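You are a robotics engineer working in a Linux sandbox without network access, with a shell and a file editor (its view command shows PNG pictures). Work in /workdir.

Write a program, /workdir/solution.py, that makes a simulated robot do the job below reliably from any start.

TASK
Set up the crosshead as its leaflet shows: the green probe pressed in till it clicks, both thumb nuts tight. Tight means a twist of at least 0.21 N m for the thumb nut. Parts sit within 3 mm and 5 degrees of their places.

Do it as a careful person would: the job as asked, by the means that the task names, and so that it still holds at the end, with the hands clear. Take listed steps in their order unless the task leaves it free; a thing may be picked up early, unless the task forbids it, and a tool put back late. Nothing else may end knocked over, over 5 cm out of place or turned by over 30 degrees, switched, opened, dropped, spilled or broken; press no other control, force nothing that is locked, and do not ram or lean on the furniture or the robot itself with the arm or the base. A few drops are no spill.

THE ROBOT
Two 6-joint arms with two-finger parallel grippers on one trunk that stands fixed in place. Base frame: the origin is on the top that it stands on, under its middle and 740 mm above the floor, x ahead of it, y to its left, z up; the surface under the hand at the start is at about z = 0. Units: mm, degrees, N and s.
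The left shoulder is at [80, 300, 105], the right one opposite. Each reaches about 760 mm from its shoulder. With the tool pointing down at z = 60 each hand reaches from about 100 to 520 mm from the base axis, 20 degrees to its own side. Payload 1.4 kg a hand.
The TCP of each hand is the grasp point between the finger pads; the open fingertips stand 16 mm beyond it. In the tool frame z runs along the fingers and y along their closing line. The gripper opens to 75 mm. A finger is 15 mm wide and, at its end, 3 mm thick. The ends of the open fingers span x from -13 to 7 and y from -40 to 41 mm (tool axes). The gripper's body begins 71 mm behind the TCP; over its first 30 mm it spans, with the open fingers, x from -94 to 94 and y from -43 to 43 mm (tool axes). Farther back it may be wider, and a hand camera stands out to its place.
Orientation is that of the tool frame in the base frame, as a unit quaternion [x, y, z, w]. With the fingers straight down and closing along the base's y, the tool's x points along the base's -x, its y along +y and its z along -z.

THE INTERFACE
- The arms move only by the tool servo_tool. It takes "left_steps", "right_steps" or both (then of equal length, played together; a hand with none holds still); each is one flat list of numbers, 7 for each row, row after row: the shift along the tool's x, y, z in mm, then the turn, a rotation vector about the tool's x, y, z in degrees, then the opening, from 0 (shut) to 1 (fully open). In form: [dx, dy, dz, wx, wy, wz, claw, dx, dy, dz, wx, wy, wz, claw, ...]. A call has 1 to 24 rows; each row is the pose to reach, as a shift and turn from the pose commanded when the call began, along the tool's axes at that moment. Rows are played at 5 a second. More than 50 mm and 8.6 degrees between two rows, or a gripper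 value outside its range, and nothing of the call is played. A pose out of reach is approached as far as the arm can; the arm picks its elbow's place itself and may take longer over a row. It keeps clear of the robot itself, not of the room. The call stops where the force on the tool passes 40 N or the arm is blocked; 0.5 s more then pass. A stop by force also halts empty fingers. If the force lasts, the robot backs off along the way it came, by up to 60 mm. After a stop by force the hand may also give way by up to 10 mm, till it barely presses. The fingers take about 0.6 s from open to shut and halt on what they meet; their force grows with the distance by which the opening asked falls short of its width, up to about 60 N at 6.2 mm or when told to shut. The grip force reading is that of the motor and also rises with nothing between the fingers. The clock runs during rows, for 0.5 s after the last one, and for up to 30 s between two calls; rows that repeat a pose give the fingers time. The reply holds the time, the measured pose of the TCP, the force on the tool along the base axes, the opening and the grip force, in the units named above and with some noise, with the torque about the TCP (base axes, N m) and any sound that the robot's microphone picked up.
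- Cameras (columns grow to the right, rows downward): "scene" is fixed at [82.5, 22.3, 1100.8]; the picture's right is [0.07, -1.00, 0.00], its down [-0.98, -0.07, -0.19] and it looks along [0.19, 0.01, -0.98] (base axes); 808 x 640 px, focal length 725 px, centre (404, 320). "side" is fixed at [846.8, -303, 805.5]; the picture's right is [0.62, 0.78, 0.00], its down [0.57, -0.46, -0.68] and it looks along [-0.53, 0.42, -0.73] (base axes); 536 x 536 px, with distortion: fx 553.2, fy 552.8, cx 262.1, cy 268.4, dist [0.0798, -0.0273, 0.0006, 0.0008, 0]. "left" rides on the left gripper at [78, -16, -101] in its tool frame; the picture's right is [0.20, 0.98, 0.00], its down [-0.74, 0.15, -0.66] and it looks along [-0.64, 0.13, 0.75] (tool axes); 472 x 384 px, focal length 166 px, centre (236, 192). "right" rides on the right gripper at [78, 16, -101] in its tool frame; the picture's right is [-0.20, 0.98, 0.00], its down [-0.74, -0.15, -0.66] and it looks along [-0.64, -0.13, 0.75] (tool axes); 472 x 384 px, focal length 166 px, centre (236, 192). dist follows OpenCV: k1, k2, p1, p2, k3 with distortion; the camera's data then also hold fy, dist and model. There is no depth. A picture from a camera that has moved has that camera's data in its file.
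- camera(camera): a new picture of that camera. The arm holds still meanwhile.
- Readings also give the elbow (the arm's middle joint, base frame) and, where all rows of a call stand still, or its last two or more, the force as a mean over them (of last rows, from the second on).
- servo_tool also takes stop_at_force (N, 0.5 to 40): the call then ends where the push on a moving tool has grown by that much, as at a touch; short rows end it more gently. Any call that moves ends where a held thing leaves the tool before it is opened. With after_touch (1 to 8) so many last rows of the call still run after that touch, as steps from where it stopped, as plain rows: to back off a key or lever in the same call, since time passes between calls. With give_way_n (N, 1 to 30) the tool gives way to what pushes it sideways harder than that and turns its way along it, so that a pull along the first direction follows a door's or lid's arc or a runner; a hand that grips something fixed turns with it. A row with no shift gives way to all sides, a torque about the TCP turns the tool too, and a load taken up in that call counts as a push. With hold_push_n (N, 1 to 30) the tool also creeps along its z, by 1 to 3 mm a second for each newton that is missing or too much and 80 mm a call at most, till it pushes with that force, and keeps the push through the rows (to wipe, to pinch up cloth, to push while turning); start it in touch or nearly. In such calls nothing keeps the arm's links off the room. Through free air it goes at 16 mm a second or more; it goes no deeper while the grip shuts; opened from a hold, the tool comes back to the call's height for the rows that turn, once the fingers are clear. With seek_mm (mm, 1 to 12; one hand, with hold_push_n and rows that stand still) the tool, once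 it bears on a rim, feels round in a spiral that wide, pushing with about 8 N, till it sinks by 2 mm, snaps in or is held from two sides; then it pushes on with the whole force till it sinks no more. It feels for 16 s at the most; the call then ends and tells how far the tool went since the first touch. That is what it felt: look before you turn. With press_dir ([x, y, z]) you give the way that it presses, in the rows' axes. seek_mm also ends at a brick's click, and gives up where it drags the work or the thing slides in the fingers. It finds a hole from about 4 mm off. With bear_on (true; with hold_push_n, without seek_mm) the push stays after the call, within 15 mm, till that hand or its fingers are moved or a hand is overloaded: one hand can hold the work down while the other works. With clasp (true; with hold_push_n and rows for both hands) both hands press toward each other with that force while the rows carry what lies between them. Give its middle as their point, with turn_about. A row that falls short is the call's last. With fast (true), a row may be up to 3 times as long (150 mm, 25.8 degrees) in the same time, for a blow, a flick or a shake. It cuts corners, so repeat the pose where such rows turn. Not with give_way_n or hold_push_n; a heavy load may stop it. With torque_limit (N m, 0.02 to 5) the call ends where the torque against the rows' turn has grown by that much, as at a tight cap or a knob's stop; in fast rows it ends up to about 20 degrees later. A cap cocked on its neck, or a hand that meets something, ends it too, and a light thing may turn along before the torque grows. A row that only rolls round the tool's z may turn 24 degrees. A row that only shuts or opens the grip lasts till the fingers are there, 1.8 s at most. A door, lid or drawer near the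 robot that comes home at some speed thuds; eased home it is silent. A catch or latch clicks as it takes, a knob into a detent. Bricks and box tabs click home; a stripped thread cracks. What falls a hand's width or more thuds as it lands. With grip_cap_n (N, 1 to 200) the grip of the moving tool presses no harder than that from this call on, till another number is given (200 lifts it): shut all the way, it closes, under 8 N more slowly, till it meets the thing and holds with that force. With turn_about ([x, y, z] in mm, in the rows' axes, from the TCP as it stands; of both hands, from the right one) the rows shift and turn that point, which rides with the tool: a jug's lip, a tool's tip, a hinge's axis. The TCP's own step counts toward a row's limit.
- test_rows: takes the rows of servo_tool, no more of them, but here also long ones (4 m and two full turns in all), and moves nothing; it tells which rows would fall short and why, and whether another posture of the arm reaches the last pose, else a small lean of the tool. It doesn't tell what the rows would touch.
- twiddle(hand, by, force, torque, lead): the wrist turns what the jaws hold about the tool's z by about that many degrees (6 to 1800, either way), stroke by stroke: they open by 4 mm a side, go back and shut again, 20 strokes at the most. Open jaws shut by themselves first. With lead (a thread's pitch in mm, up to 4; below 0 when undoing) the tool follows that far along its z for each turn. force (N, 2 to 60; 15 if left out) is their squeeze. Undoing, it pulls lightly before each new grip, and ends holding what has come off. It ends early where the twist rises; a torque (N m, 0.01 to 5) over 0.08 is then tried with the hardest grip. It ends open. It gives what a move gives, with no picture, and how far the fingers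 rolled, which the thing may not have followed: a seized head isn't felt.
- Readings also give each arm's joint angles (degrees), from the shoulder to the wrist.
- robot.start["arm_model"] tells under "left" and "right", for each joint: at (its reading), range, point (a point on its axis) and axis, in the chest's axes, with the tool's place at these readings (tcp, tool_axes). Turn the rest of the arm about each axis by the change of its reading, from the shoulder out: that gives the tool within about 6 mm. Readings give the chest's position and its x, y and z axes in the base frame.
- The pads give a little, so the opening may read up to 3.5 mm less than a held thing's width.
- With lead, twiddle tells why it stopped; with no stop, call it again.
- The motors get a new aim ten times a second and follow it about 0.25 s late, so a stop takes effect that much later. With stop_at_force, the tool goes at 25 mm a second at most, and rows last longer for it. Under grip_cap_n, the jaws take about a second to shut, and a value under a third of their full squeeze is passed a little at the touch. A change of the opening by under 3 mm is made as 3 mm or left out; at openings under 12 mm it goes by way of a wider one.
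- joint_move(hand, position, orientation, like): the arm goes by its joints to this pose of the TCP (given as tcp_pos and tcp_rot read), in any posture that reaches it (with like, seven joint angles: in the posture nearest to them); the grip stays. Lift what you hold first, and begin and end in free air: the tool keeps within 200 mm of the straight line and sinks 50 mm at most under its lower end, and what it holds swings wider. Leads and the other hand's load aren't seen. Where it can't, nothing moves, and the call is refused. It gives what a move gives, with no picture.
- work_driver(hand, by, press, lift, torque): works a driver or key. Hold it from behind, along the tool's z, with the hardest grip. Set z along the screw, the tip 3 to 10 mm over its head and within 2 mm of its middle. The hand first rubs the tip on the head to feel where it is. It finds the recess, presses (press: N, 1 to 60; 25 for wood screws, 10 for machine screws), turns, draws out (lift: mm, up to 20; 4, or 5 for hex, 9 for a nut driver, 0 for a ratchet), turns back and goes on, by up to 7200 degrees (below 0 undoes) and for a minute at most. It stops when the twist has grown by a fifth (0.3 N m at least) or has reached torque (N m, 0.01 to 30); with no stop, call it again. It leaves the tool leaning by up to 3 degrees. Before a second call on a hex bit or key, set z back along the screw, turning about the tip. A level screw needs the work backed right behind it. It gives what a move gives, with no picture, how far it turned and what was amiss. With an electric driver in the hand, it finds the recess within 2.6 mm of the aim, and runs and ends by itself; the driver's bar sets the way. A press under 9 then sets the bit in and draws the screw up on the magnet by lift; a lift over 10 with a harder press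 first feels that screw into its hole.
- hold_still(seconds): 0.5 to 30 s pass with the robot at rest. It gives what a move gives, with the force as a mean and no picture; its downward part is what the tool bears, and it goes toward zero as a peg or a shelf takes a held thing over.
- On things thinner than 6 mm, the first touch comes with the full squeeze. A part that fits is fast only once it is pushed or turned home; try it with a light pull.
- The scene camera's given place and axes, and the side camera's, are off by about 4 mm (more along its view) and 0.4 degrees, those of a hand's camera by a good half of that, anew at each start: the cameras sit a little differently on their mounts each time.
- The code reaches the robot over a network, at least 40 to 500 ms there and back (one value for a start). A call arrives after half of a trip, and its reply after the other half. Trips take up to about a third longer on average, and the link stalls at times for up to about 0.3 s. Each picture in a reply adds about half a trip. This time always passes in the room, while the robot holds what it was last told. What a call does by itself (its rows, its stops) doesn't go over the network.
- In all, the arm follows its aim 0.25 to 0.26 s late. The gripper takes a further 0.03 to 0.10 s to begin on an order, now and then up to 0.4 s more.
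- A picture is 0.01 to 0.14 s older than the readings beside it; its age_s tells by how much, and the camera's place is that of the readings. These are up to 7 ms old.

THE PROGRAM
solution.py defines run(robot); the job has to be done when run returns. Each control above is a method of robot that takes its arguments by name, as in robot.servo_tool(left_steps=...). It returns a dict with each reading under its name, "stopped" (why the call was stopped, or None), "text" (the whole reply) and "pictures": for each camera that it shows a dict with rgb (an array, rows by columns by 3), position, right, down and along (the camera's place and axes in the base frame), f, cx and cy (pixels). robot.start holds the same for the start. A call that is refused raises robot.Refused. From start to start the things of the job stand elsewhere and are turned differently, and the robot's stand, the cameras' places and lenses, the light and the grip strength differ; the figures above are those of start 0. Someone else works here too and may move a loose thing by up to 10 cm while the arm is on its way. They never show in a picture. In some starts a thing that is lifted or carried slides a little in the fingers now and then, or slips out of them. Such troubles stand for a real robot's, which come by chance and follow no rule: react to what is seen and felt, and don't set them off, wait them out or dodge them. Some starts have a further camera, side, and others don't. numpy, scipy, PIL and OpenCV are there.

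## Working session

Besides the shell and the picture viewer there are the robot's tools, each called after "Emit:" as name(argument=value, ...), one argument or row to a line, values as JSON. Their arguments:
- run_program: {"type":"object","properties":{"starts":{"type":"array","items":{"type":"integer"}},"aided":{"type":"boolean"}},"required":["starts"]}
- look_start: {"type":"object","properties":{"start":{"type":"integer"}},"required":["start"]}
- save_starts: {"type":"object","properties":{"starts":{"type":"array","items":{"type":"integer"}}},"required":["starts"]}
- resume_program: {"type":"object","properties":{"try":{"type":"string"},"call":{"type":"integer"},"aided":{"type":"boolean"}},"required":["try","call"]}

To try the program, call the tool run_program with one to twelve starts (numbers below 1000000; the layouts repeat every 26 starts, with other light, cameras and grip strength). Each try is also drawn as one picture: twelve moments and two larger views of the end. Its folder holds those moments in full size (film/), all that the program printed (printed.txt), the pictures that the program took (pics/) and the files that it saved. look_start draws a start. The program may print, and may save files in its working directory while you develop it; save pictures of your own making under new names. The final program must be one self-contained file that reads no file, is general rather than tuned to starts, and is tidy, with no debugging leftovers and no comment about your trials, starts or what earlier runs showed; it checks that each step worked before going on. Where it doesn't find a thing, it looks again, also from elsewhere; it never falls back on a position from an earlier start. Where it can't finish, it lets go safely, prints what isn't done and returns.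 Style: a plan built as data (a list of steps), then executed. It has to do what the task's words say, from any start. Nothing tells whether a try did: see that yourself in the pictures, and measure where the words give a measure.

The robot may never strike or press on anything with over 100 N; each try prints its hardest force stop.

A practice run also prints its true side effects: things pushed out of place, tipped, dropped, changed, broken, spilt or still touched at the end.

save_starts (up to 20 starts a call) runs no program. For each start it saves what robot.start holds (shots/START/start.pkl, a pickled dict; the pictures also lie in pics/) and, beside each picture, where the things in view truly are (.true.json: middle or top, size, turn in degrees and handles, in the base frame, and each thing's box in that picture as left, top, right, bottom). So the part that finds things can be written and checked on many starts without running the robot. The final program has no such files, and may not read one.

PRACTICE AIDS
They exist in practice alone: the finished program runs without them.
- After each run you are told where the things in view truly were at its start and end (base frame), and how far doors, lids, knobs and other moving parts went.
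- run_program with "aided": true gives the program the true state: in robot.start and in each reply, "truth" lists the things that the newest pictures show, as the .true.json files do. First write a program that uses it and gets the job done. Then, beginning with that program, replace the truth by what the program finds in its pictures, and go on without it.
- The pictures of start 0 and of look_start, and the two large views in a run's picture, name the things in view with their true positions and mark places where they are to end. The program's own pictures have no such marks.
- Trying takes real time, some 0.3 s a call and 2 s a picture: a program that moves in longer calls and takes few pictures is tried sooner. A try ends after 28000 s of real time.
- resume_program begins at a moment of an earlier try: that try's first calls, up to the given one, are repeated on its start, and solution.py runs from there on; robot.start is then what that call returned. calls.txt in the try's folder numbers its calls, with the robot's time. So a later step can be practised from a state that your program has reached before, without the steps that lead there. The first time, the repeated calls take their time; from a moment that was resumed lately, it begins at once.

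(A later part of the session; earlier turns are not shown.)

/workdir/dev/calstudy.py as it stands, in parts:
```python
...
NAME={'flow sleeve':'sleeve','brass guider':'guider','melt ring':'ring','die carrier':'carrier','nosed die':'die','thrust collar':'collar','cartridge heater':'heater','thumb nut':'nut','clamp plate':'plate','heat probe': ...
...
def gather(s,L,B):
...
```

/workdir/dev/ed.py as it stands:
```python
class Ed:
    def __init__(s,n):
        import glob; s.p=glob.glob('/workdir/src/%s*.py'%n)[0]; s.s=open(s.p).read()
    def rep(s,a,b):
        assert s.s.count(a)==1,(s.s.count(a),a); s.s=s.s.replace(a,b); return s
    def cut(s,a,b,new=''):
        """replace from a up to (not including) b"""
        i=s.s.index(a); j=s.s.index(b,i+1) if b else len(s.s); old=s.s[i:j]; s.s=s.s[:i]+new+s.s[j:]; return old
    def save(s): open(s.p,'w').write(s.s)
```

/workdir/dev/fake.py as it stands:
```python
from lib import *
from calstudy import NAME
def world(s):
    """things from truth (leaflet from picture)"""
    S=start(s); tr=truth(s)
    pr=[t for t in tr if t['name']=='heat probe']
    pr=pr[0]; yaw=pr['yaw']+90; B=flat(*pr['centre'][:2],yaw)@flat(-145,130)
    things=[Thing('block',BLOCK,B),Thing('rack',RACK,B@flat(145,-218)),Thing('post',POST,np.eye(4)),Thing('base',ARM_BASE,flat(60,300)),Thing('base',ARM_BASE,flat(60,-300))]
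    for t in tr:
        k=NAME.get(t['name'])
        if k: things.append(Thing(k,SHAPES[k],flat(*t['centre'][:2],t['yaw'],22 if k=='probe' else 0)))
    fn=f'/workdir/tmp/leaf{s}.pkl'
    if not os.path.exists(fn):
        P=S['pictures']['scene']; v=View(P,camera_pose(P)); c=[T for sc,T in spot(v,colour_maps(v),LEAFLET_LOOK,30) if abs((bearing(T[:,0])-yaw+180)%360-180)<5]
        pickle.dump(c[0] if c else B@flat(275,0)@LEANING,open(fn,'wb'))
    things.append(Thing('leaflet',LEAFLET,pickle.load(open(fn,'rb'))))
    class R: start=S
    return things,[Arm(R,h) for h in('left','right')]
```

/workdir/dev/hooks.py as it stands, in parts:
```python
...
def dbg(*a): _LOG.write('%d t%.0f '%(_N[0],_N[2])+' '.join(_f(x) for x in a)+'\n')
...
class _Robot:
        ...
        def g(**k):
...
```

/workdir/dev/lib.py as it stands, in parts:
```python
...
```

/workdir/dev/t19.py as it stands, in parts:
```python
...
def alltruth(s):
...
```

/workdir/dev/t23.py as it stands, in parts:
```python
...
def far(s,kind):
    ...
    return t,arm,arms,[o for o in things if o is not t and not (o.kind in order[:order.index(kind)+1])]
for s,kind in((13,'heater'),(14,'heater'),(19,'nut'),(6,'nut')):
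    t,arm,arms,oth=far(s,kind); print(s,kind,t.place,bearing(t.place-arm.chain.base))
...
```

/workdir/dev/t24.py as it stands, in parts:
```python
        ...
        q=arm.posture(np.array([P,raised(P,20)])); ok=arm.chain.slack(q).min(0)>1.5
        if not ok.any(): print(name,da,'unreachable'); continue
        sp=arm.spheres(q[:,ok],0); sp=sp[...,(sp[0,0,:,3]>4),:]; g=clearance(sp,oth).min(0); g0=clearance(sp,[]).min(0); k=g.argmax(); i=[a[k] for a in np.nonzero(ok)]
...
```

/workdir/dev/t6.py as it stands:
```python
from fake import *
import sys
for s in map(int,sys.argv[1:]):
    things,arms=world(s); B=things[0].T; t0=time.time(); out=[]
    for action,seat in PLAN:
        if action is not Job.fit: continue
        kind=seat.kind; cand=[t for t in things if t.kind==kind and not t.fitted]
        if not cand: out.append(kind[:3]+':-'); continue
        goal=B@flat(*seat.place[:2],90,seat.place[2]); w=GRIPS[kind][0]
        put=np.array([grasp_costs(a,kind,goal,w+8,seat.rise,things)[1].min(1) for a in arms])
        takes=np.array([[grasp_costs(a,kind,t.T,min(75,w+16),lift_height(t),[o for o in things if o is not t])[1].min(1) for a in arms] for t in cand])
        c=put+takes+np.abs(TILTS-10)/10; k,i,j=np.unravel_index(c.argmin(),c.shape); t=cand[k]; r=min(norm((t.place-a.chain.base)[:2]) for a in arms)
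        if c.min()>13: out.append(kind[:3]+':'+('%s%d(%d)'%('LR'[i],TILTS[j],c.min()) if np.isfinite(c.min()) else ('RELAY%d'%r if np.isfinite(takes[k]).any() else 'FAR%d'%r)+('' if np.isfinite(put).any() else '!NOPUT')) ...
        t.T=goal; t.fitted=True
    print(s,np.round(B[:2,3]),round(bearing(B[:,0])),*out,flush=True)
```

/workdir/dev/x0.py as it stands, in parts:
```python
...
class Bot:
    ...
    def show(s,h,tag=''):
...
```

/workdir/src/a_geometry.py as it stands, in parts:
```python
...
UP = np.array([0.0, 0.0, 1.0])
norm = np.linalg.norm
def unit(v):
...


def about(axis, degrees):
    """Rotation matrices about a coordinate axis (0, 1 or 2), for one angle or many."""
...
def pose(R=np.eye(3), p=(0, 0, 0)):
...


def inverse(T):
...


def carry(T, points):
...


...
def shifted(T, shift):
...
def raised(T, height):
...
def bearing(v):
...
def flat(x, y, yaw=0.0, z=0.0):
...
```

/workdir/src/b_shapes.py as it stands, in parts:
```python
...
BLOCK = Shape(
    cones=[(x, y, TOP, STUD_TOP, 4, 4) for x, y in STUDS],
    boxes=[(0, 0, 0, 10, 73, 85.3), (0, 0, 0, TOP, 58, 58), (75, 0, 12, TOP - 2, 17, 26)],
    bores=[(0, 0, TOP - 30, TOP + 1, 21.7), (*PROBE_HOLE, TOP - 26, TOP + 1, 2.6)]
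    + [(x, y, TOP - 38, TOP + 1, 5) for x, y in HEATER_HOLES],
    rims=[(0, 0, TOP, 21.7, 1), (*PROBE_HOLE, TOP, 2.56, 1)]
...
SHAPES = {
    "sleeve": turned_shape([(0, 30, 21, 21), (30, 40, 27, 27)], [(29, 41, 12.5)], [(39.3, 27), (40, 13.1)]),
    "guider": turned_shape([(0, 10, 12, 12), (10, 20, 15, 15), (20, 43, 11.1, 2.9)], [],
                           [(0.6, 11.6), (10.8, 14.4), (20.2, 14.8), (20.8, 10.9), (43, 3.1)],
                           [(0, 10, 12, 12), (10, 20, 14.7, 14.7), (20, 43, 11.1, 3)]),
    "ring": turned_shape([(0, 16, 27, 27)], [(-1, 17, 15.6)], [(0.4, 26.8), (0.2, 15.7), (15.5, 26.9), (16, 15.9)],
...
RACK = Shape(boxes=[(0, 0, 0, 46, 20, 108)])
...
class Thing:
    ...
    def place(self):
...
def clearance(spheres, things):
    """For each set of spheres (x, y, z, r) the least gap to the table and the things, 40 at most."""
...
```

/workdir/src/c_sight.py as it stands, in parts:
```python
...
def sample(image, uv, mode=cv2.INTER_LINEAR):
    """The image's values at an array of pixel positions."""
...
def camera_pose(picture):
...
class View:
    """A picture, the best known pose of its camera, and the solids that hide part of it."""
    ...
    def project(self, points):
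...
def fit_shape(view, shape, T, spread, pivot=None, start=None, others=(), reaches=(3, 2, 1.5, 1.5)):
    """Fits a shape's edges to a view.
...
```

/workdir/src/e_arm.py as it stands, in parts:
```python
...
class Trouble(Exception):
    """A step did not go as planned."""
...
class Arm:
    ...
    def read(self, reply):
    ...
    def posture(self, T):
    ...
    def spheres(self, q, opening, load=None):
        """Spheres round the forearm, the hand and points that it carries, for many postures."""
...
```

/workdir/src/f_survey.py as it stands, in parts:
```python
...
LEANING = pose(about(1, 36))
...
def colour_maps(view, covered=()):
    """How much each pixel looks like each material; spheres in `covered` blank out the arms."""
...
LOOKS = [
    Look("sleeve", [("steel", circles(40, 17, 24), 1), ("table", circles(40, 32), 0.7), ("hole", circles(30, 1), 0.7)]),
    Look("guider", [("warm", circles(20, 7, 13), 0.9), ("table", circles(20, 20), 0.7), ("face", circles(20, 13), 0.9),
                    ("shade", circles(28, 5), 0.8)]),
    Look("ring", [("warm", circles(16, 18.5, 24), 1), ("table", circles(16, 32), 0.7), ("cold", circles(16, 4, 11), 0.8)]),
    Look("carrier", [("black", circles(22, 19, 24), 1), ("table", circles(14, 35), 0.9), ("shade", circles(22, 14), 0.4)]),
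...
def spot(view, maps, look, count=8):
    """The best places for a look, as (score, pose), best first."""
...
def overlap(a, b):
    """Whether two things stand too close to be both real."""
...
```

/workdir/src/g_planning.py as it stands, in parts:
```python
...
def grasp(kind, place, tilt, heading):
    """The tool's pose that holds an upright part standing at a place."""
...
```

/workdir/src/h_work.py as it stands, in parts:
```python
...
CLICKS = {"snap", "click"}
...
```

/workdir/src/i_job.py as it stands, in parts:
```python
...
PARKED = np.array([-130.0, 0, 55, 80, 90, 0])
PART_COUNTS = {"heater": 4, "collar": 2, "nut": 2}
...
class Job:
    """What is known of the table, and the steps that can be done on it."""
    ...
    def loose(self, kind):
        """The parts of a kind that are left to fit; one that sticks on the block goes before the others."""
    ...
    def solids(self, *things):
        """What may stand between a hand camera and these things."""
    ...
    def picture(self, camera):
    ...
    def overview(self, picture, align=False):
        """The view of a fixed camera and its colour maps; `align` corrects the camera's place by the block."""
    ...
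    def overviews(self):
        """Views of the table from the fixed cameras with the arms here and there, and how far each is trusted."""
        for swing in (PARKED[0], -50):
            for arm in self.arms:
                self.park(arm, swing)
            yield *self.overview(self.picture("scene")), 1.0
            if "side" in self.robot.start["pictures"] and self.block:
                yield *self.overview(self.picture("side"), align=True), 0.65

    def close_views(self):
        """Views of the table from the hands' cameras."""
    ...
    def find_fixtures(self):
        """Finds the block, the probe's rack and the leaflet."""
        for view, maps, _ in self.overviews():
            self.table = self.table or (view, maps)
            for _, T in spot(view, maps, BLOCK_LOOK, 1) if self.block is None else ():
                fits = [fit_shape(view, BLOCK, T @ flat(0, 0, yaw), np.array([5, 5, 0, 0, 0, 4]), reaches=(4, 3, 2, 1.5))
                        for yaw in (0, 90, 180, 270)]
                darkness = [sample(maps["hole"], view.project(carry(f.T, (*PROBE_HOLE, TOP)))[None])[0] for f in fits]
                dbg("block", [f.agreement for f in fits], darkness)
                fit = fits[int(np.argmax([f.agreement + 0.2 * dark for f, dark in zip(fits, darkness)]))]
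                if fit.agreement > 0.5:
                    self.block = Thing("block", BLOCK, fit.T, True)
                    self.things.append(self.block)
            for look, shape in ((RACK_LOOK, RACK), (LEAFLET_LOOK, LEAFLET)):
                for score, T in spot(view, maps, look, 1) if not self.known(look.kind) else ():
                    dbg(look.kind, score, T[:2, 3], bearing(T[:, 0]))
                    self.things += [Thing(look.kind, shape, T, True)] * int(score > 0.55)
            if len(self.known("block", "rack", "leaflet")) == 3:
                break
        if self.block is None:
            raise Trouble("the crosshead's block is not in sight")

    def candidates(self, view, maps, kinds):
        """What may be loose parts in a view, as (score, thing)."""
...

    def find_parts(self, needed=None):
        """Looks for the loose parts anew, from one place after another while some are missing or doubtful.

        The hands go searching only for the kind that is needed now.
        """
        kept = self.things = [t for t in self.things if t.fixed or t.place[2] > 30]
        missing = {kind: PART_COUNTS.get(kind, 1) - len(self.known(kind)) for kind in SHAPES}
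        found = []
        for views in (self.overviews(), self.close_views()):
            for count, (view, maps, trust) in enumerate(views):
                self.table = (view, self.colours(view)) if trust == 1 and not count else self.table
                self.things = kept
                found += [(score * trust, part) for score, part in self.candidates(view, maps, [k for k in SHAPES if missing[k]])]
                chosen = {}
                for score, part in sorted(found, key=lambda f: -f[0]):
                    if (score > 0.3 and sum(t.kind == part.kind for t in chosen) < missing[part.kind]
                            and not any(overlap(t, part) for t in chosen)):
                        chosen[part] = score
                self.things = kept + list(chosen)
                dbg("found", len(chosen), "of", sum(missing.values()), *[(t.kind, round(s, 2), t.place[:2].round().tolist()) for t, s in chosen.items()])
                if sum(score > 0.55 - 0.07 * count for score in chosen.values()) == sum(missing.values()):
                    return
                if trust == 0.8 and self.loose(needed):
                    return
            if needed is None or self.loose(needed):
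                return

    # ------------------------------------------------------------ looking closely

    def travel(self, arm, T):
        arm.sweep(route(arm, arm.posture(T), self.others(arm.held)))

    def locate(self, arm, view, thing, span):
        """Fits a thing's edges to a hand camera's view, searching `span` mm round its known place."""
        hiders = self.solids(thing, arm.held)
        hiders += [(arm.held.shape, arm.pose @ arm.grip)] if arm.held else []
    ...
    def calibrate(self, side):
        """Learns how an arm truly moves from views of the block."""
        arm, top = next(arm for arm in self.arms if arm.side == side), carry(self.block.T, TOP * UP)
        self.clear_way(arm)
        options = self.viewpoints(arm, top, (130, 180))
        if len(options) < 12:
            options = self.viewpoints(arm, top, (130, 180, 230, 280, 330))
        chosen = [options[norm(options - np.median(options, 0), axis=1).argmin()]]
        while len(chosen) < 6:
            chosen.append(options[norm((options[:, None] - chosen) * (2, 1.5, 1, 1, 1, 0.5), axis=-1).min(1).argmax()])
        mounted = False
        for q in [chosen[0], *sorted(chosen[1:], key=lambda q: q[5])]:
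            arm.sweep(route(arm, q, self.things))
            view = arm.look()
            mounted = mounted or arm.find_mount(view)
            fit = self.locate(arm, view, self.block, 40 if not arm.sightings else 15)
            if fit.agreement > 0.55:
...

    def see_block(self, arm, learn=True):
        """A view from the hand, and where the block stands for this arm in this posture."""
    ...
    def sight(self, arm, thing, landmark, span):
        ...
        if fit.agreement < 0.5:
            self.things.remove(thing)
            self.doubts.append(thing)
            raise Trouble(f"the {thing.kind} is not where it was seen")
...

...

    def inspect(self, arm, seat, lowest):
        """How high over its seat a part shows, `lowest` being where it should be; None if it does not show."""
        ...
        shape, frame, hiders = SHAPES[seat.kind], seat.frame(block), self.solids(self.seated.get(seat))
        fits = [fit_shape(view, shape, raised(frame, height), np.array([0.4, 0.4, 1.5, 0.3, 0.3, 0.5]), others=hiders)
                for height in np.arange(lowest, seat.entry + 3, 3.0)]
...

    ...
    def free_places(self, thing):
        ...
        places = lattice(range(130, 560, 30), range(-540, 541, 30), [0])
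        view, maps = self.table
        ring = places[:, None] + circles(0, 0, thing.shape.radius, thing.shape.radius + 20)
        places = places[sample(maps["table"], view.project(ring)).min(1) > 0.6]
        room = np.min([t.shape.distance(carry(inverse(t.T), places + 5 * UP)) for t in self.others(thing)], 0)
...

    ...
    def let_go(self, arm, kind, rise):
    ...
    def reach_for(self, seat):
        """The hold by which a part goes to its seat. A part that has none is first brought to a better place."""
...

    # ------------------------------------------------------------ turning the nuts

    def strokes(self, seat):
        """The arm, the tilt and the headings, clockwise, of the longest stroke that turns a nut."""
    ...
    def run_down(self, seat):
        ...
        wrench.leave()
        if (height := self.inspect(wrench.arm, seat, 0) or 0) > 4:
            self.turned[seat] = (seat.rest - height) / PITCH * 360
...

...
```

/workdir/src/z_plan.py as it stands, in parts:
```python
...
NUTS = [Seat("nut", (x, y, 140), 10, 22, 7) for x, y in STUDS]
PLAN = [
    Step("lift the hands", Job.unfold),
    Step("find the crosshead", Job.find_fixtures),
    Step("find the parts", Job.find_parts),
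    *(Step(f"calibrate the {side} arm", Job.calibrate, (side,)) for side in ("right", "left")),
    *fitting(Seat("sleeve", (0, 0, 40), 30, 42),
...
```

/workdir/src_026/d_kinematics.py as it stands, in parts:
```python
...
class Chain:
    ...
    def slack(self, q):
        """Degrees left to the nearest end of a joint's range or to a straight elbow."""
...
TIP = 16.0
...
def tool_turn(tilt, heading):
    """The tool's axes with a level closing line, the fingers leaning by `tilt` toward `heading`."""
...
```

```bash
cd /workdir/dev && python - <<'E'
from ed import Ed
e=Ed('i_')
e.rep('            self.table = self.table or (view, maps)\n','')
e.cut('    def inspect(','        fits = [fit_shape(view, shape, raised','''    def inspect(self, arm, thing, seat, lowest):
        """How high over its seat a part shows, `lowest` being where it should be; None if it does not show."""
        view, block = self.see_block(arm, learn=False)
        shape, frame, hiders = thing.shape, seat.frame(block), self.solids(thing)
''')
e.cut('        self.things.remove(thing)\n        self.let_go','    # ------------------------------------------------------------ turning','''        lowest = seat.rest if seat.kind == "nut" else 0
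        thing.T = raised(seat.frame(self.block.T), lowest)
        self.let_go(arm, seat.kind, seat.rise - seat.rest + 5)
        height = self.inspect(arm, thing, seat, lowest)
        if height is None and dropped:
            self.things.remove(thing)
            raise Trouble(f"the {seat.kind} fell off the block")
        if height is not None and height > lowest + 3.5 and not (seat.kind == "probe" and arm.sounds & CLICKS):
            thing.T = raised(thing.T, height - lowest)
            raise Trouble(f"the {seat.kind} stands too high")
        thing.fixed, self.seated[seat] = True, thing

''')
e.rep('self.inspect(wrench.arm, seat, 0)','self.inspect(wrench.arm, self.seated[seat], seat, 0)')
e.cut('    def find_parts(','    # ------------------------------------------------------------ looking closely','''    def gather(self, views, found, kept):
        """Takes in view after view; after each it notes the likeliest parts so far and yields their scores."""
        missing = {kind: PART_COUNTS.get(kind, 1) - sum(t.kind == kind for t in kept) for kind in SHAPES}
        for view, maps, trust in views:
            self.things, chosen = kept, {}
            found += [(score * trust, part) for score, part in self.candidates(view, maps, [k for k in SHAPES if missing[k]])]
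            for score, part in sorted(found, key=lambda f: -f[0]):
                wanted = sum(t.kind == part.kind for t in chosen) < missing[part.kind]
                if score > 0.3 and wanted and not any(overlap(t, part) for t in chosen):
                    chosen[part] = score
            self.things = kept + list(chosen)
            dbg("found", len(chosen), "of", sum(missing.values()), *[(t.kind, round(float(s), 2), t.place[:2].round().tolist()) for t, s in chosen.items()])
            yield [*chosen.values()] + [0.0] * (sum(missing.values()) - len(chosen))

    def find_parts(self, needed=None):
        """Looks for the loose parts anew, from one place after another while some are missing or doubtful.

        The hands go searching only for the kind that is needed now.
        """
        found, kept = [], [t for t in self.things if t.fixed or t.place[2] > 30]
        for count, scores in enumerate(self.gather(self.overviews(), found, kept)):
            if min(scores, default=1) > 0.55 - 0.07 * count:
                break
        if needed and not self.loose(needed):
            for _ in self.gather(self.close_views(), found, kept):
                if self.loose(needed):
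                    break

''')
e.rep('''            yield *self.overview(self.picture("scene")), 1.0
''','''            view, maps = self.overview(self.picture("scene"))
            if swing == PARKED[0]:
                self.table = view, maps["table"].copy()
            yield view, maps, 1.0
''')
e.rep('view, maps = self.table','view, bare = self.table').rep('sample(maps["table"], view.project(ring))','sample(bare, view.project(ring))')
e.rep('''        chosen = [options[norm(options - np.median''','''        if not len(options):
            raise Trouble(f"the {side} hand gets no view of the block")
        chosen = [options[norm(options - np.median''')
e.save()
s=open('fake.py').read().replace("Thing('block',BLOCK,B),Thing('rack',RACK,B@flat(145,-218))","Thing('block',BLOCK,B,True),Thing('rack',RACK,B@flat(145,-218),True)")
s=s.replace("""    fn=f'/workdir/tmp/leaf{s}.pkl'""","""    fn=f'/workdir/tmp/leaf{s}.pkl'
    lf=[t for t in alltruth(s) if 'leaflet' in t['name']]
    if lf: pickle.dump(flat(*lf[0]['centre'][:2],lf[0]['yaw']+90)@flat(-96.5,0)@LEANING,open(fn,'wb'))""").replace("from calstudy import NAME","from calstudy import NAME\nfrom t19 import alltruth")
s=s.replace("        if k: things.append(Thing(k,SHAPES[k],flat(*t['centre'][:2],t['yaw'],22 if k=='probe' else 0)))","""        if k: things.append(Thing(k,SHAPES[k],flat(*t['centre'][:2],t['yaw'],22 if k=='probe' else 0)))
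        if k=='heater' and t['tilt']>45:
            P=S['pictures']['scene']; v=View(P,camera_pose(P)); things[-1].T=spot(v,colour_maps(v),LOOKS[-1],1)[0][1]; print('lying',t['centre'],things[-1].T[:3,2:].T)""").replace("for t in tr:\n        k=","for t in alltruth(s):\n        k=")
open('fake.py','w').write(s)
open('t6.py','w').write('''from fake import *
import sys
class Stop(Exception): pass
def make(s):
    things,arms=world(s)
    class R:
        start=start(s); Refused=KeyError
        def test_rows(**k): return dict(text='')
    job=Job(R); job.things=things; job.block=things[0]; P=R.start['pictures']['scene']; v=View(P,camera_pose(P)); job.table=v,np.ones(v.rgb.shape[:2],np.float32)
    return job
if __name__=='__main__':
  for s in map(int,sys.argv[1:]):
    job=make(s); out=[]; t0=time.time()
    def desc(h): return '%s%d%s(%d)'%(h.arm.side[0].upper(),round(np.degrees(np.arctan2(h.grip[0,2],-h.grip[2,2]))),'' if abs(carry(h.grip,TIP*UP)[0])<5 else '*',h.cost)
    def take(h): out.append('RELAY '+h.thing.kind+desc(h)); h.arm.held,h.arm.grip=h.thing,inverse(h.grip)
    def stop(*a): raise Stop(a)
    job.take=take; job.travel=stop; job.close_in=stop; sd=job.set_down; rk=job.rake
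    def set_down(arm,seat):
        try: sd(arm,seat)
        except Stop: out.append('to%s'%arm.held.place[:2].round()); arm.held=None
    def rake(t):
        try: rk(t)
        except Stop as e: a=e.args[0]; T=a[2](); d=unit((t.place-carry(T,TIP*UP))*(1,1,0)); t.T=shifted(t.T,60*d); out.append('RAKE %s %s'%(a[0].side,d[:2]))
    job.set_down=set_down; job.rake=rake
    for step in PLAN:
        if step.action is not Job.fit: continue
        seat=step.arguments[0]
        try: h=job.reach_for(seat)
        except Trouble as e: out.append('!!%s'%e); continue
        if h.cost>12: out.append(seat.kind[:3]+':'+desc(h))
        h.thing.T=seat.frame(job.block.T); h.thing.fixed=True; job.seated[seat]=h.thing
    for n in NUTS:
        try: a,t,f,l=job.strokes(n); out.append('%s%d/%d'%(a.side[0],t,f-l))
        except (Trouble,KeyError) as e: out.append('!!%s'%e)
    print(s,'%ds'%(time.time()-t0),*out,flush=True)
''')
E
export OMP_NUM_THREADS=1 OPENBLAS_NUM_THREADS=1; (timeout 570 python t6.py $(seq 0 12) > ../tmp/t6a.txt 2>&1 & timeout 570 python t6.py $(seq 13 25) > ../tmp/t6b.txt 2>&1; wait; cat ../tmp/t6a.txt ../tmp/t6b.txt)
```

```text
0 7s l5/160 l10/160
1 7s l5/160 l10/160
2 8s l5/160 l10/160
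3 8s l5/160 l15/140
4 10s gui:L50(14) r5/160 r0/160
5 9s sle:L48(14) l5/160 l0/160
6 10s !!the nut is out of reach r5/160 !!Seat(kind='nut', place=(0, -42, 140), entry=10, rise=22, rest=7)
7 9s sle:L48(14) l5/160 l0/160
8 10s col:L-20(14) l0/160 l0/160
9 9s gui:L5(16) l5/160 l10/160
10 7s r5/160 r5/160
11 12s sle:L48(13) gui:L50(14) col:R-25(14) r5/160 r0/160
12 8s RELAY plateL3*(16) to[310. 450.] l0/160 l0/160
13 11s sle:L15(12) RELAY heaterL65(14) to[190.  30.] pla:L48(14) l15/130 l25/110
14 13s !!the heater is out of reach RELAY plateR-13*(23) to[190. -30.] nut:R32(13) r5/160 r5/160
15 7s l5/160 l10/160
16 8s l5/160 l10/160
17 8s sle:L48(14) die:L-10(13) pla:L10(13) l0/160 l0/160
lying [114.0, -136.0, 7.0] [[   0.03   -0.99    0.1 ]
 [ 105.42 -120.63    4.6 ]]
18 27s RAKE left [0.15 0.99] RAKE left [-0.15  0.99] hea:R-40(20) nut:R-10(12) r5/160 r0/160
19 12s nut:L45(13) RAKE right [-0.89 -0.46] l0/160 l0/160
20 7s r5/160 r5/160
21 7s rin:R5(13) pla:R-7(14) r5/160 r0/160
22 7s l5/160 l10/160
23 7s l0/160 l0/160
24 7s l0/160 l0/160
25 8s l0/160 l0/160
```

```bash
cd /workdir/dev && cat > t27.py <<'E'
from fake import *
exec(open('t23.py').read().split('for s,kind')[0])
def report(arm,P,op,rise,oth,lab):
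    q=arm.posture(np.array([P,raised(P,rise)])); sl=arm.chain.slack(q).min(0); ok=sl>2
    if not ok.any(): print('unreachable'); return
    sp=arm.spheres(q[:,ok],op); sp=sp[...,(sp[0,0,:,3]>5),:]; g=clearance(sp,oth).min(0); k=g.argmax(); i=[a[k] for a in np.nonzero(ok)]
    print('  gap',g.max().round(1),[round(float(l[j]),1) for l,j in zip(lab,i)],[(o.kind,float(clearance(sp[:,k],[o]).min().round())) for o in oth if clearance(sp[:,k],[o]).min()<clearance(sp[:,k],[]).min()+3],'table',clearance(sp[:,k],[]).min().round(),'slack',sl[tuple(i)].round(1))
t,arm,arms,oth=far(14,'heater'); TL=np.arange(40,76,2.5); H=np.arange(-60,60,2.5)
for dz in (0,6):
  for b in (0,-10,10,-20,20):
    print(dz,b,end=''); S=pose(about(2,H)@about(0,b),t.place+48*UP)@flat(0,0,0,-48)
    report(arm,S@grasp('heater',dz*UP,TL,0)[:,None],32,32,oth,(TL,H))
t,arm,arms,oth=far(6,'nut'); out=bearing(t.place-arm.chain.base); print([ (o.T[:3,3],bearing(o.T[:,0])) for o in oth if o.kind=='leaflet'])
TL=np.arange(30,76,2.5); H=np.arange(-40,61,2.5); RL=np.arange(-120,121,7.5); R=tool_turn(TL[:,None,None],out+H[:,None])@about(2,RL)
for da in (0,15,30,45):
  for back in (0,30,60):
    d=about(2,out+da)[:,0]; print(da,back,end=''); report(arm,pose(R,t.place+(20-back)*d+8*UP-R@(0,0,TIP)),0,22,oth,(TL,H,RL))
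E
python t27.py
```

```text
0 0  gap -2.2 [62.5, 12.5] [('block', 7.0), ('rack', -2.0), ('post', 7.0), ('base', 7.0), ('base', 7.0), ('plate', 7.0), ('collar', 7.0), ('collar', 7.0), ('nut', 7.0), ('nut', 0.0), ('probe', 7.0), ('leaflet', 7.0)] table 7.0 slack 6.3
0 -10  gap -3.5 [62.5, 12.5] [('block', 5.0), ('rack', -3.0), ('post', 5.0), ('base', 5.0), ('base', 5.0), ('plate', 5.0), ('collar', 5.0), ('collar', 5.0), ('nut', 5.0), ('nut', 0.0), ('probe', 5.0), ('leaflet', 5.0)] table 5.0 slack 6.7
0 10  gap 2.6 [60.0, 7.5] [('block', 15.0), ('rack', 6.0), ('post', 16.0), ('base', 16.0), ('base', 16.0), ('plate', 16.0), ('collar', 16.0), ('collar', 16.0), ('nut', 16.0), ('nut', 3.0), ('probe', 16.0), ('leaflet', 16.0)] table 16.0 slack 2.0
0 -20  gap -3.6 [62.5, 10.0] [('block', 2.0), ('rack', -1.0), ('post', 2.0), ('base', 2.0), ('base', 2.0), ('plate', 2.0), ('collar', 2.0), ('collar', 2.0), ('nut', 2.0), ('nut', -4.0), ('probe', 2.0), ('leaflet', 2.0)] table 2.0 slack 6.3
0 20  gap 11.2 [60.0, -15.0] [('block', 15.0), ('rack', 19.0), ('post', 19.0), ('base', 19.0), ('base', 19.0), ('plate', 19.0), ('collar', 19.0), ('collar', 19.0), ('nut', 19.0), ('nut', 13.0), ('probe', 19.0), ('leaflet', 11.0)] table 19.0 slack 5.5
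6 0  gap 1.9 [62.5, 10.0] [('block', 13.0), ('rack', 2.0), ('post', 13.0), ('base', 13.0), ('base', 13.0), ('plate', 13.0), ('collar', 13.0), ('collar', 13.0), ('nut', 13.0), ('nut', 2.0), ('probe', 13.0), ('leaflet', 13.0)] table 13.0 slack 5.6
6 -10  gap 0.2 [62.5, 10.0] [('block', 10.0), ('rack', 1.0), ('post', 10.0), ('base', 10.0), ('base', 10.0), ('plate', 10.0), ('collar', 10.0), ('collar', 10.0), ('nut', 10.0), ('nut', 0.0), ('probe', 10.0), ('leaflet', 10.0)] table 10.0 slack 5.5
6 10  gap 6.7 [62.5, -12.5] [('block', 9.0), ('rack', 16.0), ('post', 16.0), ('base', 16.0), ('base', 16.0), ('plate', 16.0), ('collar', 16.0), ('collar', 16.0), ('nut', 16.0), ('nut', 7.0), ('probe', 16.0), ('leaflet', 14.0)] table 16.0 slack 2.8
6 -20  gap -0.8 [62.5, 10.0] [('block', 8.0), ('rack', -0.0), ('post', 8.0), ('base', 8.0), ('base', 8.0), ('plate', 8.0), ('collar', 8.0), ('collar', 8.0), ('nut', 8.0), ('nut', -1.0), ('probe', 8.0), ('leaflet', 8.0)] table 8.0 slack 5.7
6 20  gap 16.0 [60.0, -15.0] [('block', 18.0), ('rack', 25.0), ('post', 25.0), ('base', 25.0), ('base', 25.0), ('plate', 25.0), ('collar', 25.0), ('collar', 25.0), ('nut', 25.0), ('nut', 17.0), ('probe', 25.0), ('leaflet', 16.0)] table 25.0 slack 5.3
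[(array([562.54, -27.38,   0.  ]), 42.0)]
0 0  gap 8.0 [60.0, 7.5, 60.0] [('block', 9.0), ('rack', 9.0), ('post', 9.0), ('base', 9.0), ('base', 9.0), ('leaflet', 8.0)] table 9.0 slack 3.6
0 30  gap 4.4 [47.5, -2.5, 67.5] [('block', 13.0), ('rack', 5.0), ('post', 13.0), ('base', 13.0), ('base', 13.0), ('leaflet', 4.0)] table 13.0 slack 3.5
0 60  gap 6.8 [35.0, 22.5, -90.0] [('block', 18.0), ('rack', 7.0), ('post', 18.0), ('base', 18.0), ('base', 18.0), ('leaflet', 7.0)] table 18.0 slack 2.8
15 0  gap 7.0 [62.5, 12.5, 60.0] [('block', 8.0), ('rack', 8.0), ('post', 8.0), ('base', 8.0), ('base', 8.0), ('leaflet', 7.0)] table 8.0 slack 4.4
15 30  gap 4.7 [47.5, -7.5, 67.5] [('block', 13.0), ('rack', 5.0), ('post', 13.0), ('base', 13.0), ('base', 13.0), ('leaflet', 5.0)] table 13.0 slack 5.0
15 60  gap 8.9 [42.5, -25.0, 52.5] [('block', 15.0), ('rack', 9.0), ('post', 15.0), ('base', 15.0), ('base', 15.0), ('leaflet', 9.0)] table 15.0 slack 3.7
30 0  gap 5.8 [65.0, 17.5, 60.0] [('block', 6.0), ('rack', 6.0), ('post', 6.0), ('base', 6.0), ('base', 6.0), ('leaflet', 6.0)] table 6.0 slack 4.7
30 30  gap 5.5 [50.0, -5.0, 52.5] [('block', 12.0), ('rack', 6.0), ('post', 12.0), ('base', 12.0), ('base', 12.0), ('leaflet', 6.0)] table 12.0 slack 4.4
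30 60  gap 8.0 [50.0, -30.0, 22.5] [('block', 10.0), ('rack', 8.0), ('post', 10.0), ('base', 10.0), ('base', 10.0), ('leaflet', 10.0)] table 10.0 slack 4.5
45 0  gap 2.8 [65.0, 20.0, 60.0] [('block', 6.0), ('rack', 6.0), ('post', 6.0), ('base', 6.0), ('base', 6.0), ('leaflet', 3.0)] table 6.0 slack 4.1
45 30  gap 6.4 [50.0, -7.5, 52.5] [('block', 12.0), ('rack', 8.0), ('post', 12.0), ('base', 12.0), ('base', 12.0), ('leaflet', 6.0)] table 12.0 slack 4.1
45 60  gap 6.6 [50.0, -27.5, 22.5] [('block', 9.0), ('rack', 7.0), ('post', 10.0), ('base', 10.0), ('base', 10.0), ('leaflet', 10.0)] table 10.0 slack 2.6
```

```bash
cd /workdir; wc -l src/*.py; ls runs | tail -10; cat src/a_*.py src/b_*.py
```

```text
  117 src/a_geometry.py
  145 src/b_shapes.py
  164 src/c_sight.py
  127 src/d_kinematics.py
  249 src/e_arm.py
  152 src/f_survey.py
  114 src/g_planning.py
  196 src/h_work.py
  549 src/i_job.py
   43 src/z_plan.py
 1856 total
025_start1
025_start2
025_start3
025_start4
026_start0
026_start1
026_start2
026_start3
026_start4
026_start5
"""Sets up the extrusion crosshead as its leaflet shows.

Units are mm, degrees, N and s. A pose is a 4 x 4 matrix in the base frame.
"""
import contextlib
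import functools
import itertools
import re
from dataclasses import dataclass, field

import cv2
import numpy as np
from scipy.optimize import least_squares
from scipy.spatial.transform import Rotation

# ---------------------------------------------------------------- geometry

UP = np.array([0.0, 0.0, 1.0])
norm = np.linalg.norm


def unit(v):
    return v / np.maximum(norm(v, axis=-1, keepdims=True), 1e-9)


def about(axis, degrees):
    """Rotation matrices about a coordinate axis (0, 1 or 2), for one angle or many."""
    a = np.radians(degrees)
    i, j = (axis + 1) % 3, (axis + 2) % 3
    R = np.zeros(np.shape(a) + (3, 3))
    R[..., axis, axis] = 1
    R[..., i, i] = R[..., j, j] = np.cos(a)
    R[..., j, i] = np.sin(a)
    R[..., i, j] = -np.sin(a)
    return R


def pose(R=np.eye(3), p=(0, 0, 0)):
    T = np.zeros(np.broadcast_shapes(np.shape(R)[:-2], np.shape(p)[:-1]) + (4, 4))
    T[..., :3, :3], T[..., :3, 3], T[..., 3, 3] = R, p, 1
    return T


def inverse(T):
    return np.linalg.inv(T)


def carry(T, points):
    return np.asarray(points, float) @ T[:3, :3].T + T[:3, 3]


def twist(d):
    """The pose of a shift and a rotation vector in degrees."""
    return pose(cv2.Rodrigues(np.radians(np.asarray(d[3:6], float)))[0], d[:3])


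def untwist(T):
    turn = Rotation.from_matrix(T[..., :3, :3]).as_rotvec(degrees=True)
    return np.concatenate([T[..., :3, 3], turn], -1)


def shifted(T, shift):
    return pose(T[:3, :3], T[:3, 3] + shift)


def raised(T, height):
    return pose(p=height * UP) @ T


def turned(T, rotation, point):
    """T turned by a rotation of the base frame about a point."""
    return pose(rotation @ T[:3, :3], point + rotation @ (T[:3, 3] - point))


def between(A, B, share):
    return A @ twist(untwist(inverse(A) @ B) * share)


def aligning(a, b):
    """The smallest rotation that takes direction a to direction b."""
    axis = np.cross(a, b)
    return cv2.Rodrigues(unit(axis) * np.arctan2(norm(axis), a @ b))[0]


def level(T):
    """T stood upright about its origin."""
    return pose(aligning(T[:3, 2], UP) @ T[:3, :3], T[:3, 3])


def wrap(degrees):
    return (degrees + 180) % 360 - 180


def angle(a, b):
    return float(np.degrees(np.arctan2(norm(np.cross(a, b)), a @ b)))


def to_segment(points, a, b):
    share = np.clip(((points - a) * (b - a)).sum(-1) / ((b - a) ** 2).sum(-1), 0, 1)
    return norm(points - a - share[..., None] * (b - a), axis=-1)


def bearing(v):
    return float(np.degrees(np.arctan2(v[1], v[0])))


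def flat(x, y, yaw=0.0, z=0.0):
    return pose(about(2, yaw), (x, y, z))


def spokes(count):
    a = np.arange(count) * 2 * np.pi / count
    return np.stack([np.cos(a), np.sin(a), 0 * a], 1)


def lattice(xs, ys, zs):
    return np.array(list(itertools.product(xs, ys, zs)), float)
# ---------------------------------------------------------------- shapes


@dataclass
class Shape:
    """A solid made of upright cones and boxes, with the edges by which it is seen.

    A rim's or an outline's last number tells whether the picture is brighter
    outside it (1), inside it (-1) or either (0).
    """

    cones: tuple = ()     # x, y, z0, z1, r0, r1
    boxes: tuple = ()     # x, y, z0, z1, half x, half y
    bores: tuple = ()     # x, y, z0, z1, r
    rims: tuple = ()      # x, y, z, r, contrast
    outlines: tuple = ()  # z, half x, half y, contrast
    flanks: tuple = ()    # z0, z1, r0, r1
    spacing: float = 2.5

    def __post_init__(self):
        edges = [(np.zeros((0, 3)), np.zeros((0, 3)), 0)]
        for x, y, z, r, contrast in self.rims:
            out = spokes(int(np.clip(6.3 * r / self.spacing, 10, 48)))
            edges.append(((x, y, z) + r * out, np.cross(UP, out), contrast))
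        for z, a, b, contrast in self.outlines:
            for out, half, length in zip(spokes(4), (a, b, a, b), (b, a, b, a)):
                along = np.cross(UP, out)
                s = np.linspace(2 - length, length - 2, int(length / self.spacing))[:, None]
                edges.append((z * UP + half * out + s * along, along + 0 * s, contrast))
        self.points = np.vstack([e[0] for e in edges])
        self.tangents = np.vstack([e[1] for e in edges])
        self.contrasts = np.concatenate([np.full(len(e[0]), e[2]) for e in edges])
        self.radius = max([np.hypot(c[0], c[1]) + max(c[4:]) for c in self.cones]
                          + [np.hypot(abs(b[0]) + b[4], abs(b[1]) + b[5]) for b in self.boxes])
        self.height = max(s[3] for s in (*self.cones, *self.boxes))
        self.middle, self.reach = UP * self.height / 2, np.hypot(self.radius, self.height / 2)
        self.hull = np.vstack(
            [(x, y, z) + r * spokes(8) for x, y, z0, z1, r0, r1 in self.cones for z, r in ((z0, r0), (z1, r1))]
            + [list(itertools.product(x + np.linspace(-a, a, 7), (y - b, y, y + b), (z0, z1)))
               for x, y, z0, z1, a, b in self.boxes])

    def distance(self, points):
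        """How far points of the shape's frame lie outside it."""
        x, y, z = np.moveaxis(points, -1, 0)
        d = np.full(x.shape, 1e3)
        for cx, cy, z0, z1, r0, r1 in self.cones:
            r = r0 + (r1 - r0) * np.clip((z - z0) / (z1 - z0), 0, 1)
            d = np.minimum(d, corner(np.hypot(x - cx, y - cy) - r, np.maximum(z0 - z, z - z1)))
        for cx, cy, z0, z1, a, b in self.boxes:
            side = corner(np.abs(x - cx) - a, np.abs(y - cy) - b)
            d = np.minimum(d, corner(side, np.maximum(z0 - z, z - z1)))
        for cx, cy, z0, z1, r in self.bores:
            d = np.maximum(d, -np.maximum(np.hypot(x - cx, y - cy) - r, np.maximum(z0 - z, z - z1)))
        return d

    def edges(self, eye):
        """Edge points, their tangents and contrasts, as seen from a point of the shape's frame."""
        points, tangents = [self.points], [self.tangents]
        for z0, z1, r0, r1 in self.flanks:
            slope = (r1 - r0) / (z1 - z0)
            cosine = (r0 + slope * (eye[2] - z0)) / max(np.hypot(eye[0], eye[1]), 1e-6)
            if abs(cosine) >= 1:
                continue
            s = np.linspace(1, z1 - z0 - 1, max(2, int(1.3 * (z1 - z0) / self.spacing)))[:, None]
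            for sign in (1, -1):
                out = about(2, bearing(eye) + sign * np.degrees(np.arccos(cosine)))[:, 0]
                points.append((r0 + slope * s) * out + (z0 + s) * UP)
                tangents.append(unit(UP + slope * out) + 0 * s)
        points = np.vstack(points)
        return points, np.vstack(tangents), np.r_[self.contrasts, np.zeros(len(points) - len(self.points))]


def corner(a, b):
    return np.hypot(np.maximum(a, 0), np.maximum(b, 0)) + np.minimum(np.maximum(a, b), 0)


def turned_shape(steps, bores=(), rims=(), flanks=(), spacing=2.0):
    """A shape of revolution: steps are (z0, z1, r0, r1), bores (z0, z1, r), rims (z, r)."""
    return Shape(cones=[(0, 0, *s) for s in steps], bores=[(0, 0, *b) for b in bores],
                 rims=[(0, 0, z, r, 0) for z, r in rims], flanks=flanks, spacing=spacing)


TOP = 70.0
STUD_TOP = TOP + 80
HEATER_HOLES = [(40, 40), (40, -40), (-40, 40), (-40, -40)]
STUDS = [(0, 42), (0, -42)]
PROBE_HOLE = (-42, 0)

BLOCK = Shape(
    cones=[(x, y, TOP, STUD_TOP, 4, 4) for x, y in STUDS],
    boxes=[(0, 0, 0, 10, 73, 85.3), (0, 0, 0, TOP, 58, 58), (75, 0, 12, TOP - 2, 17, 26)],
    bores=[(0, 0, TOP - 30, TOP + 1, 21.7), (*PROBE_HOLE, TOP - 26, TOP + 1, 2.6)]
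    + [(x, y, TOP - 38, TOP + 1, 5) for x, y in HEATER_HOLES],
    rims=[(0, 0, TOP, 21.7, 1), (*PROBE_HOLE, TOP, 2.56, 1)]
    + [(x, y, TOP, 4.92, 1) for x, y in HEATER_HOLES],
    outlines=[(TOP, 58, 58, -1), (10, 73, 85.3, 0)])

SHAPES = {
    "sleeve": turned_shape([(0, 30, 21, 21), (30, 40, 27, 27)], [(29, 41, 12.5)], [(39.3, 27), (40, 13.1)]),
    "guider": turned_shape([(0, 10, 12, 12), (10, 20, 15, 15), (20, 43, 11.1, 2.9)], [],
                           [(0.6, 11.6), (10.8, 14.4), (20.2, 14.8), (20.8, 10.9), (43, 3.1)],
                           [(0, 10, 12, 12), (10, 20, 14.7, 14.7), (20, 43, 11.1, 3)]),
    "ring": turned_shape([(0, 16, 27, 27)], [(-1, 17, 15.6)], [(0.4, 26.8), (0.2, 15.7), (15.5, 26.9), (16, 15.9)],
                         [(0, 16, 26.7, 26.7)]),
    "carrier": turned_shape([(0, 5, 15, 15), (5, 22, 27, 27)], [(-1, 23, 11.5), (12, 23, 16.5)],
                            [(5.7, 26.3), (21.7, 26.7), (21.7, 16.3)], [(5, 22, 26.6, 26.6)]),
    "die": turned_shape([(0, 17, 16, 16), (17, 26, 9, 9)], [], [(17, 16), (26, 8.6), (26, 2.3)]),
    "heater": turned_shape([(0, 37, 4.8, 4.8), (37, 58, 8, 8)], [], [(0.8, 4.7), (37.9, 8), (57.4, 8.1), (58.4, 4.5)],
                           [(1, 37, 4.85, 4.85), (38, 57, 8, 8)], 1.5),
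    "probe": turned_shape([(0, 2, 1.1, 2.3), (2, 24, 2.3, 2.3), (24, 46, 6.8, 6.8)], [], [(0, 1.1), (24.1, 6.8), (46, 6.8)],
                          [(2, 24, 2.25, 2.25), (24, 46, 6.9, 6.9)], 1.5),
    "plate": Shape(boxes=[(0, 0, 0, 10, 58, 21)], bores=[(0, 0, -1, 11, 10.5), (42, 0, -1, 11, 4.6), (-42, 0, -1, 11, 4.6)],
                   rims=[(0, 0, 10, 10.5, 0), (42, 0, 10, 4.6, 0), (-42, 0, 10, 4.6, 0)],
                   outlines=[(10, 58, 21, 0), (0, 58, 21, 0)]),
    "collar": turned_shape([(0, 9, 11, 11)], [(-1, 10, 4.4)], [(8.8, 11), (9, 4.4)], spacing=1.5),
    "nut": turned_shape([(0, 4, 8, 8), (4, 14, 15, 15)], [(-1, 15, 4)], [(5.5, 14), (13.7, 14.5), (14.5, 3.9)],
                        [(4, 13, 14.5, 14.5)]),
}

RACK = Shape(boxes=[(0, 0, 0, 46, 20, 108)])
POST = turned_shape([(0, 45, 50, 50), (45, 1000, 30, 30)])
ARM_BASE = turned_shape([(0, 135, 45, 45)])
LEAFLET = Shape(boxes=[(2, 0, 0, 328, 2, 210), (70, 0, 0, 220, 70, 200)])


@dataclass(eq=False)
class Thing:
    kind: str
    shape: Shape
    T: np.ndarray
    fixed: bool = False

    @property
    def place(self):
        return self.T[:3, 3]


def clearance(spheres, things):
    """For each set of spheres (x, y, z, r) the least gap to the table and the things, 40 at most."""
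    centres, radii = spheres[..., :3].reshape(-1, 3), spheres[..., 3].ravel()
    gap = np.minimum(centres[:, 2] - radii, 40)
    for thing in things:
        near = norm(centres - carry(thing.T, thing.shape.middle), axis=1) < thing.shape.reach + radii + 40
        gap[near] = np.minimum(gap[near], thing.shape.distance(carry(inverse(thing.T), centres[near])) - radii[near])
    return gap.reshape(spheres.shape[:-1]).min(-1)
```

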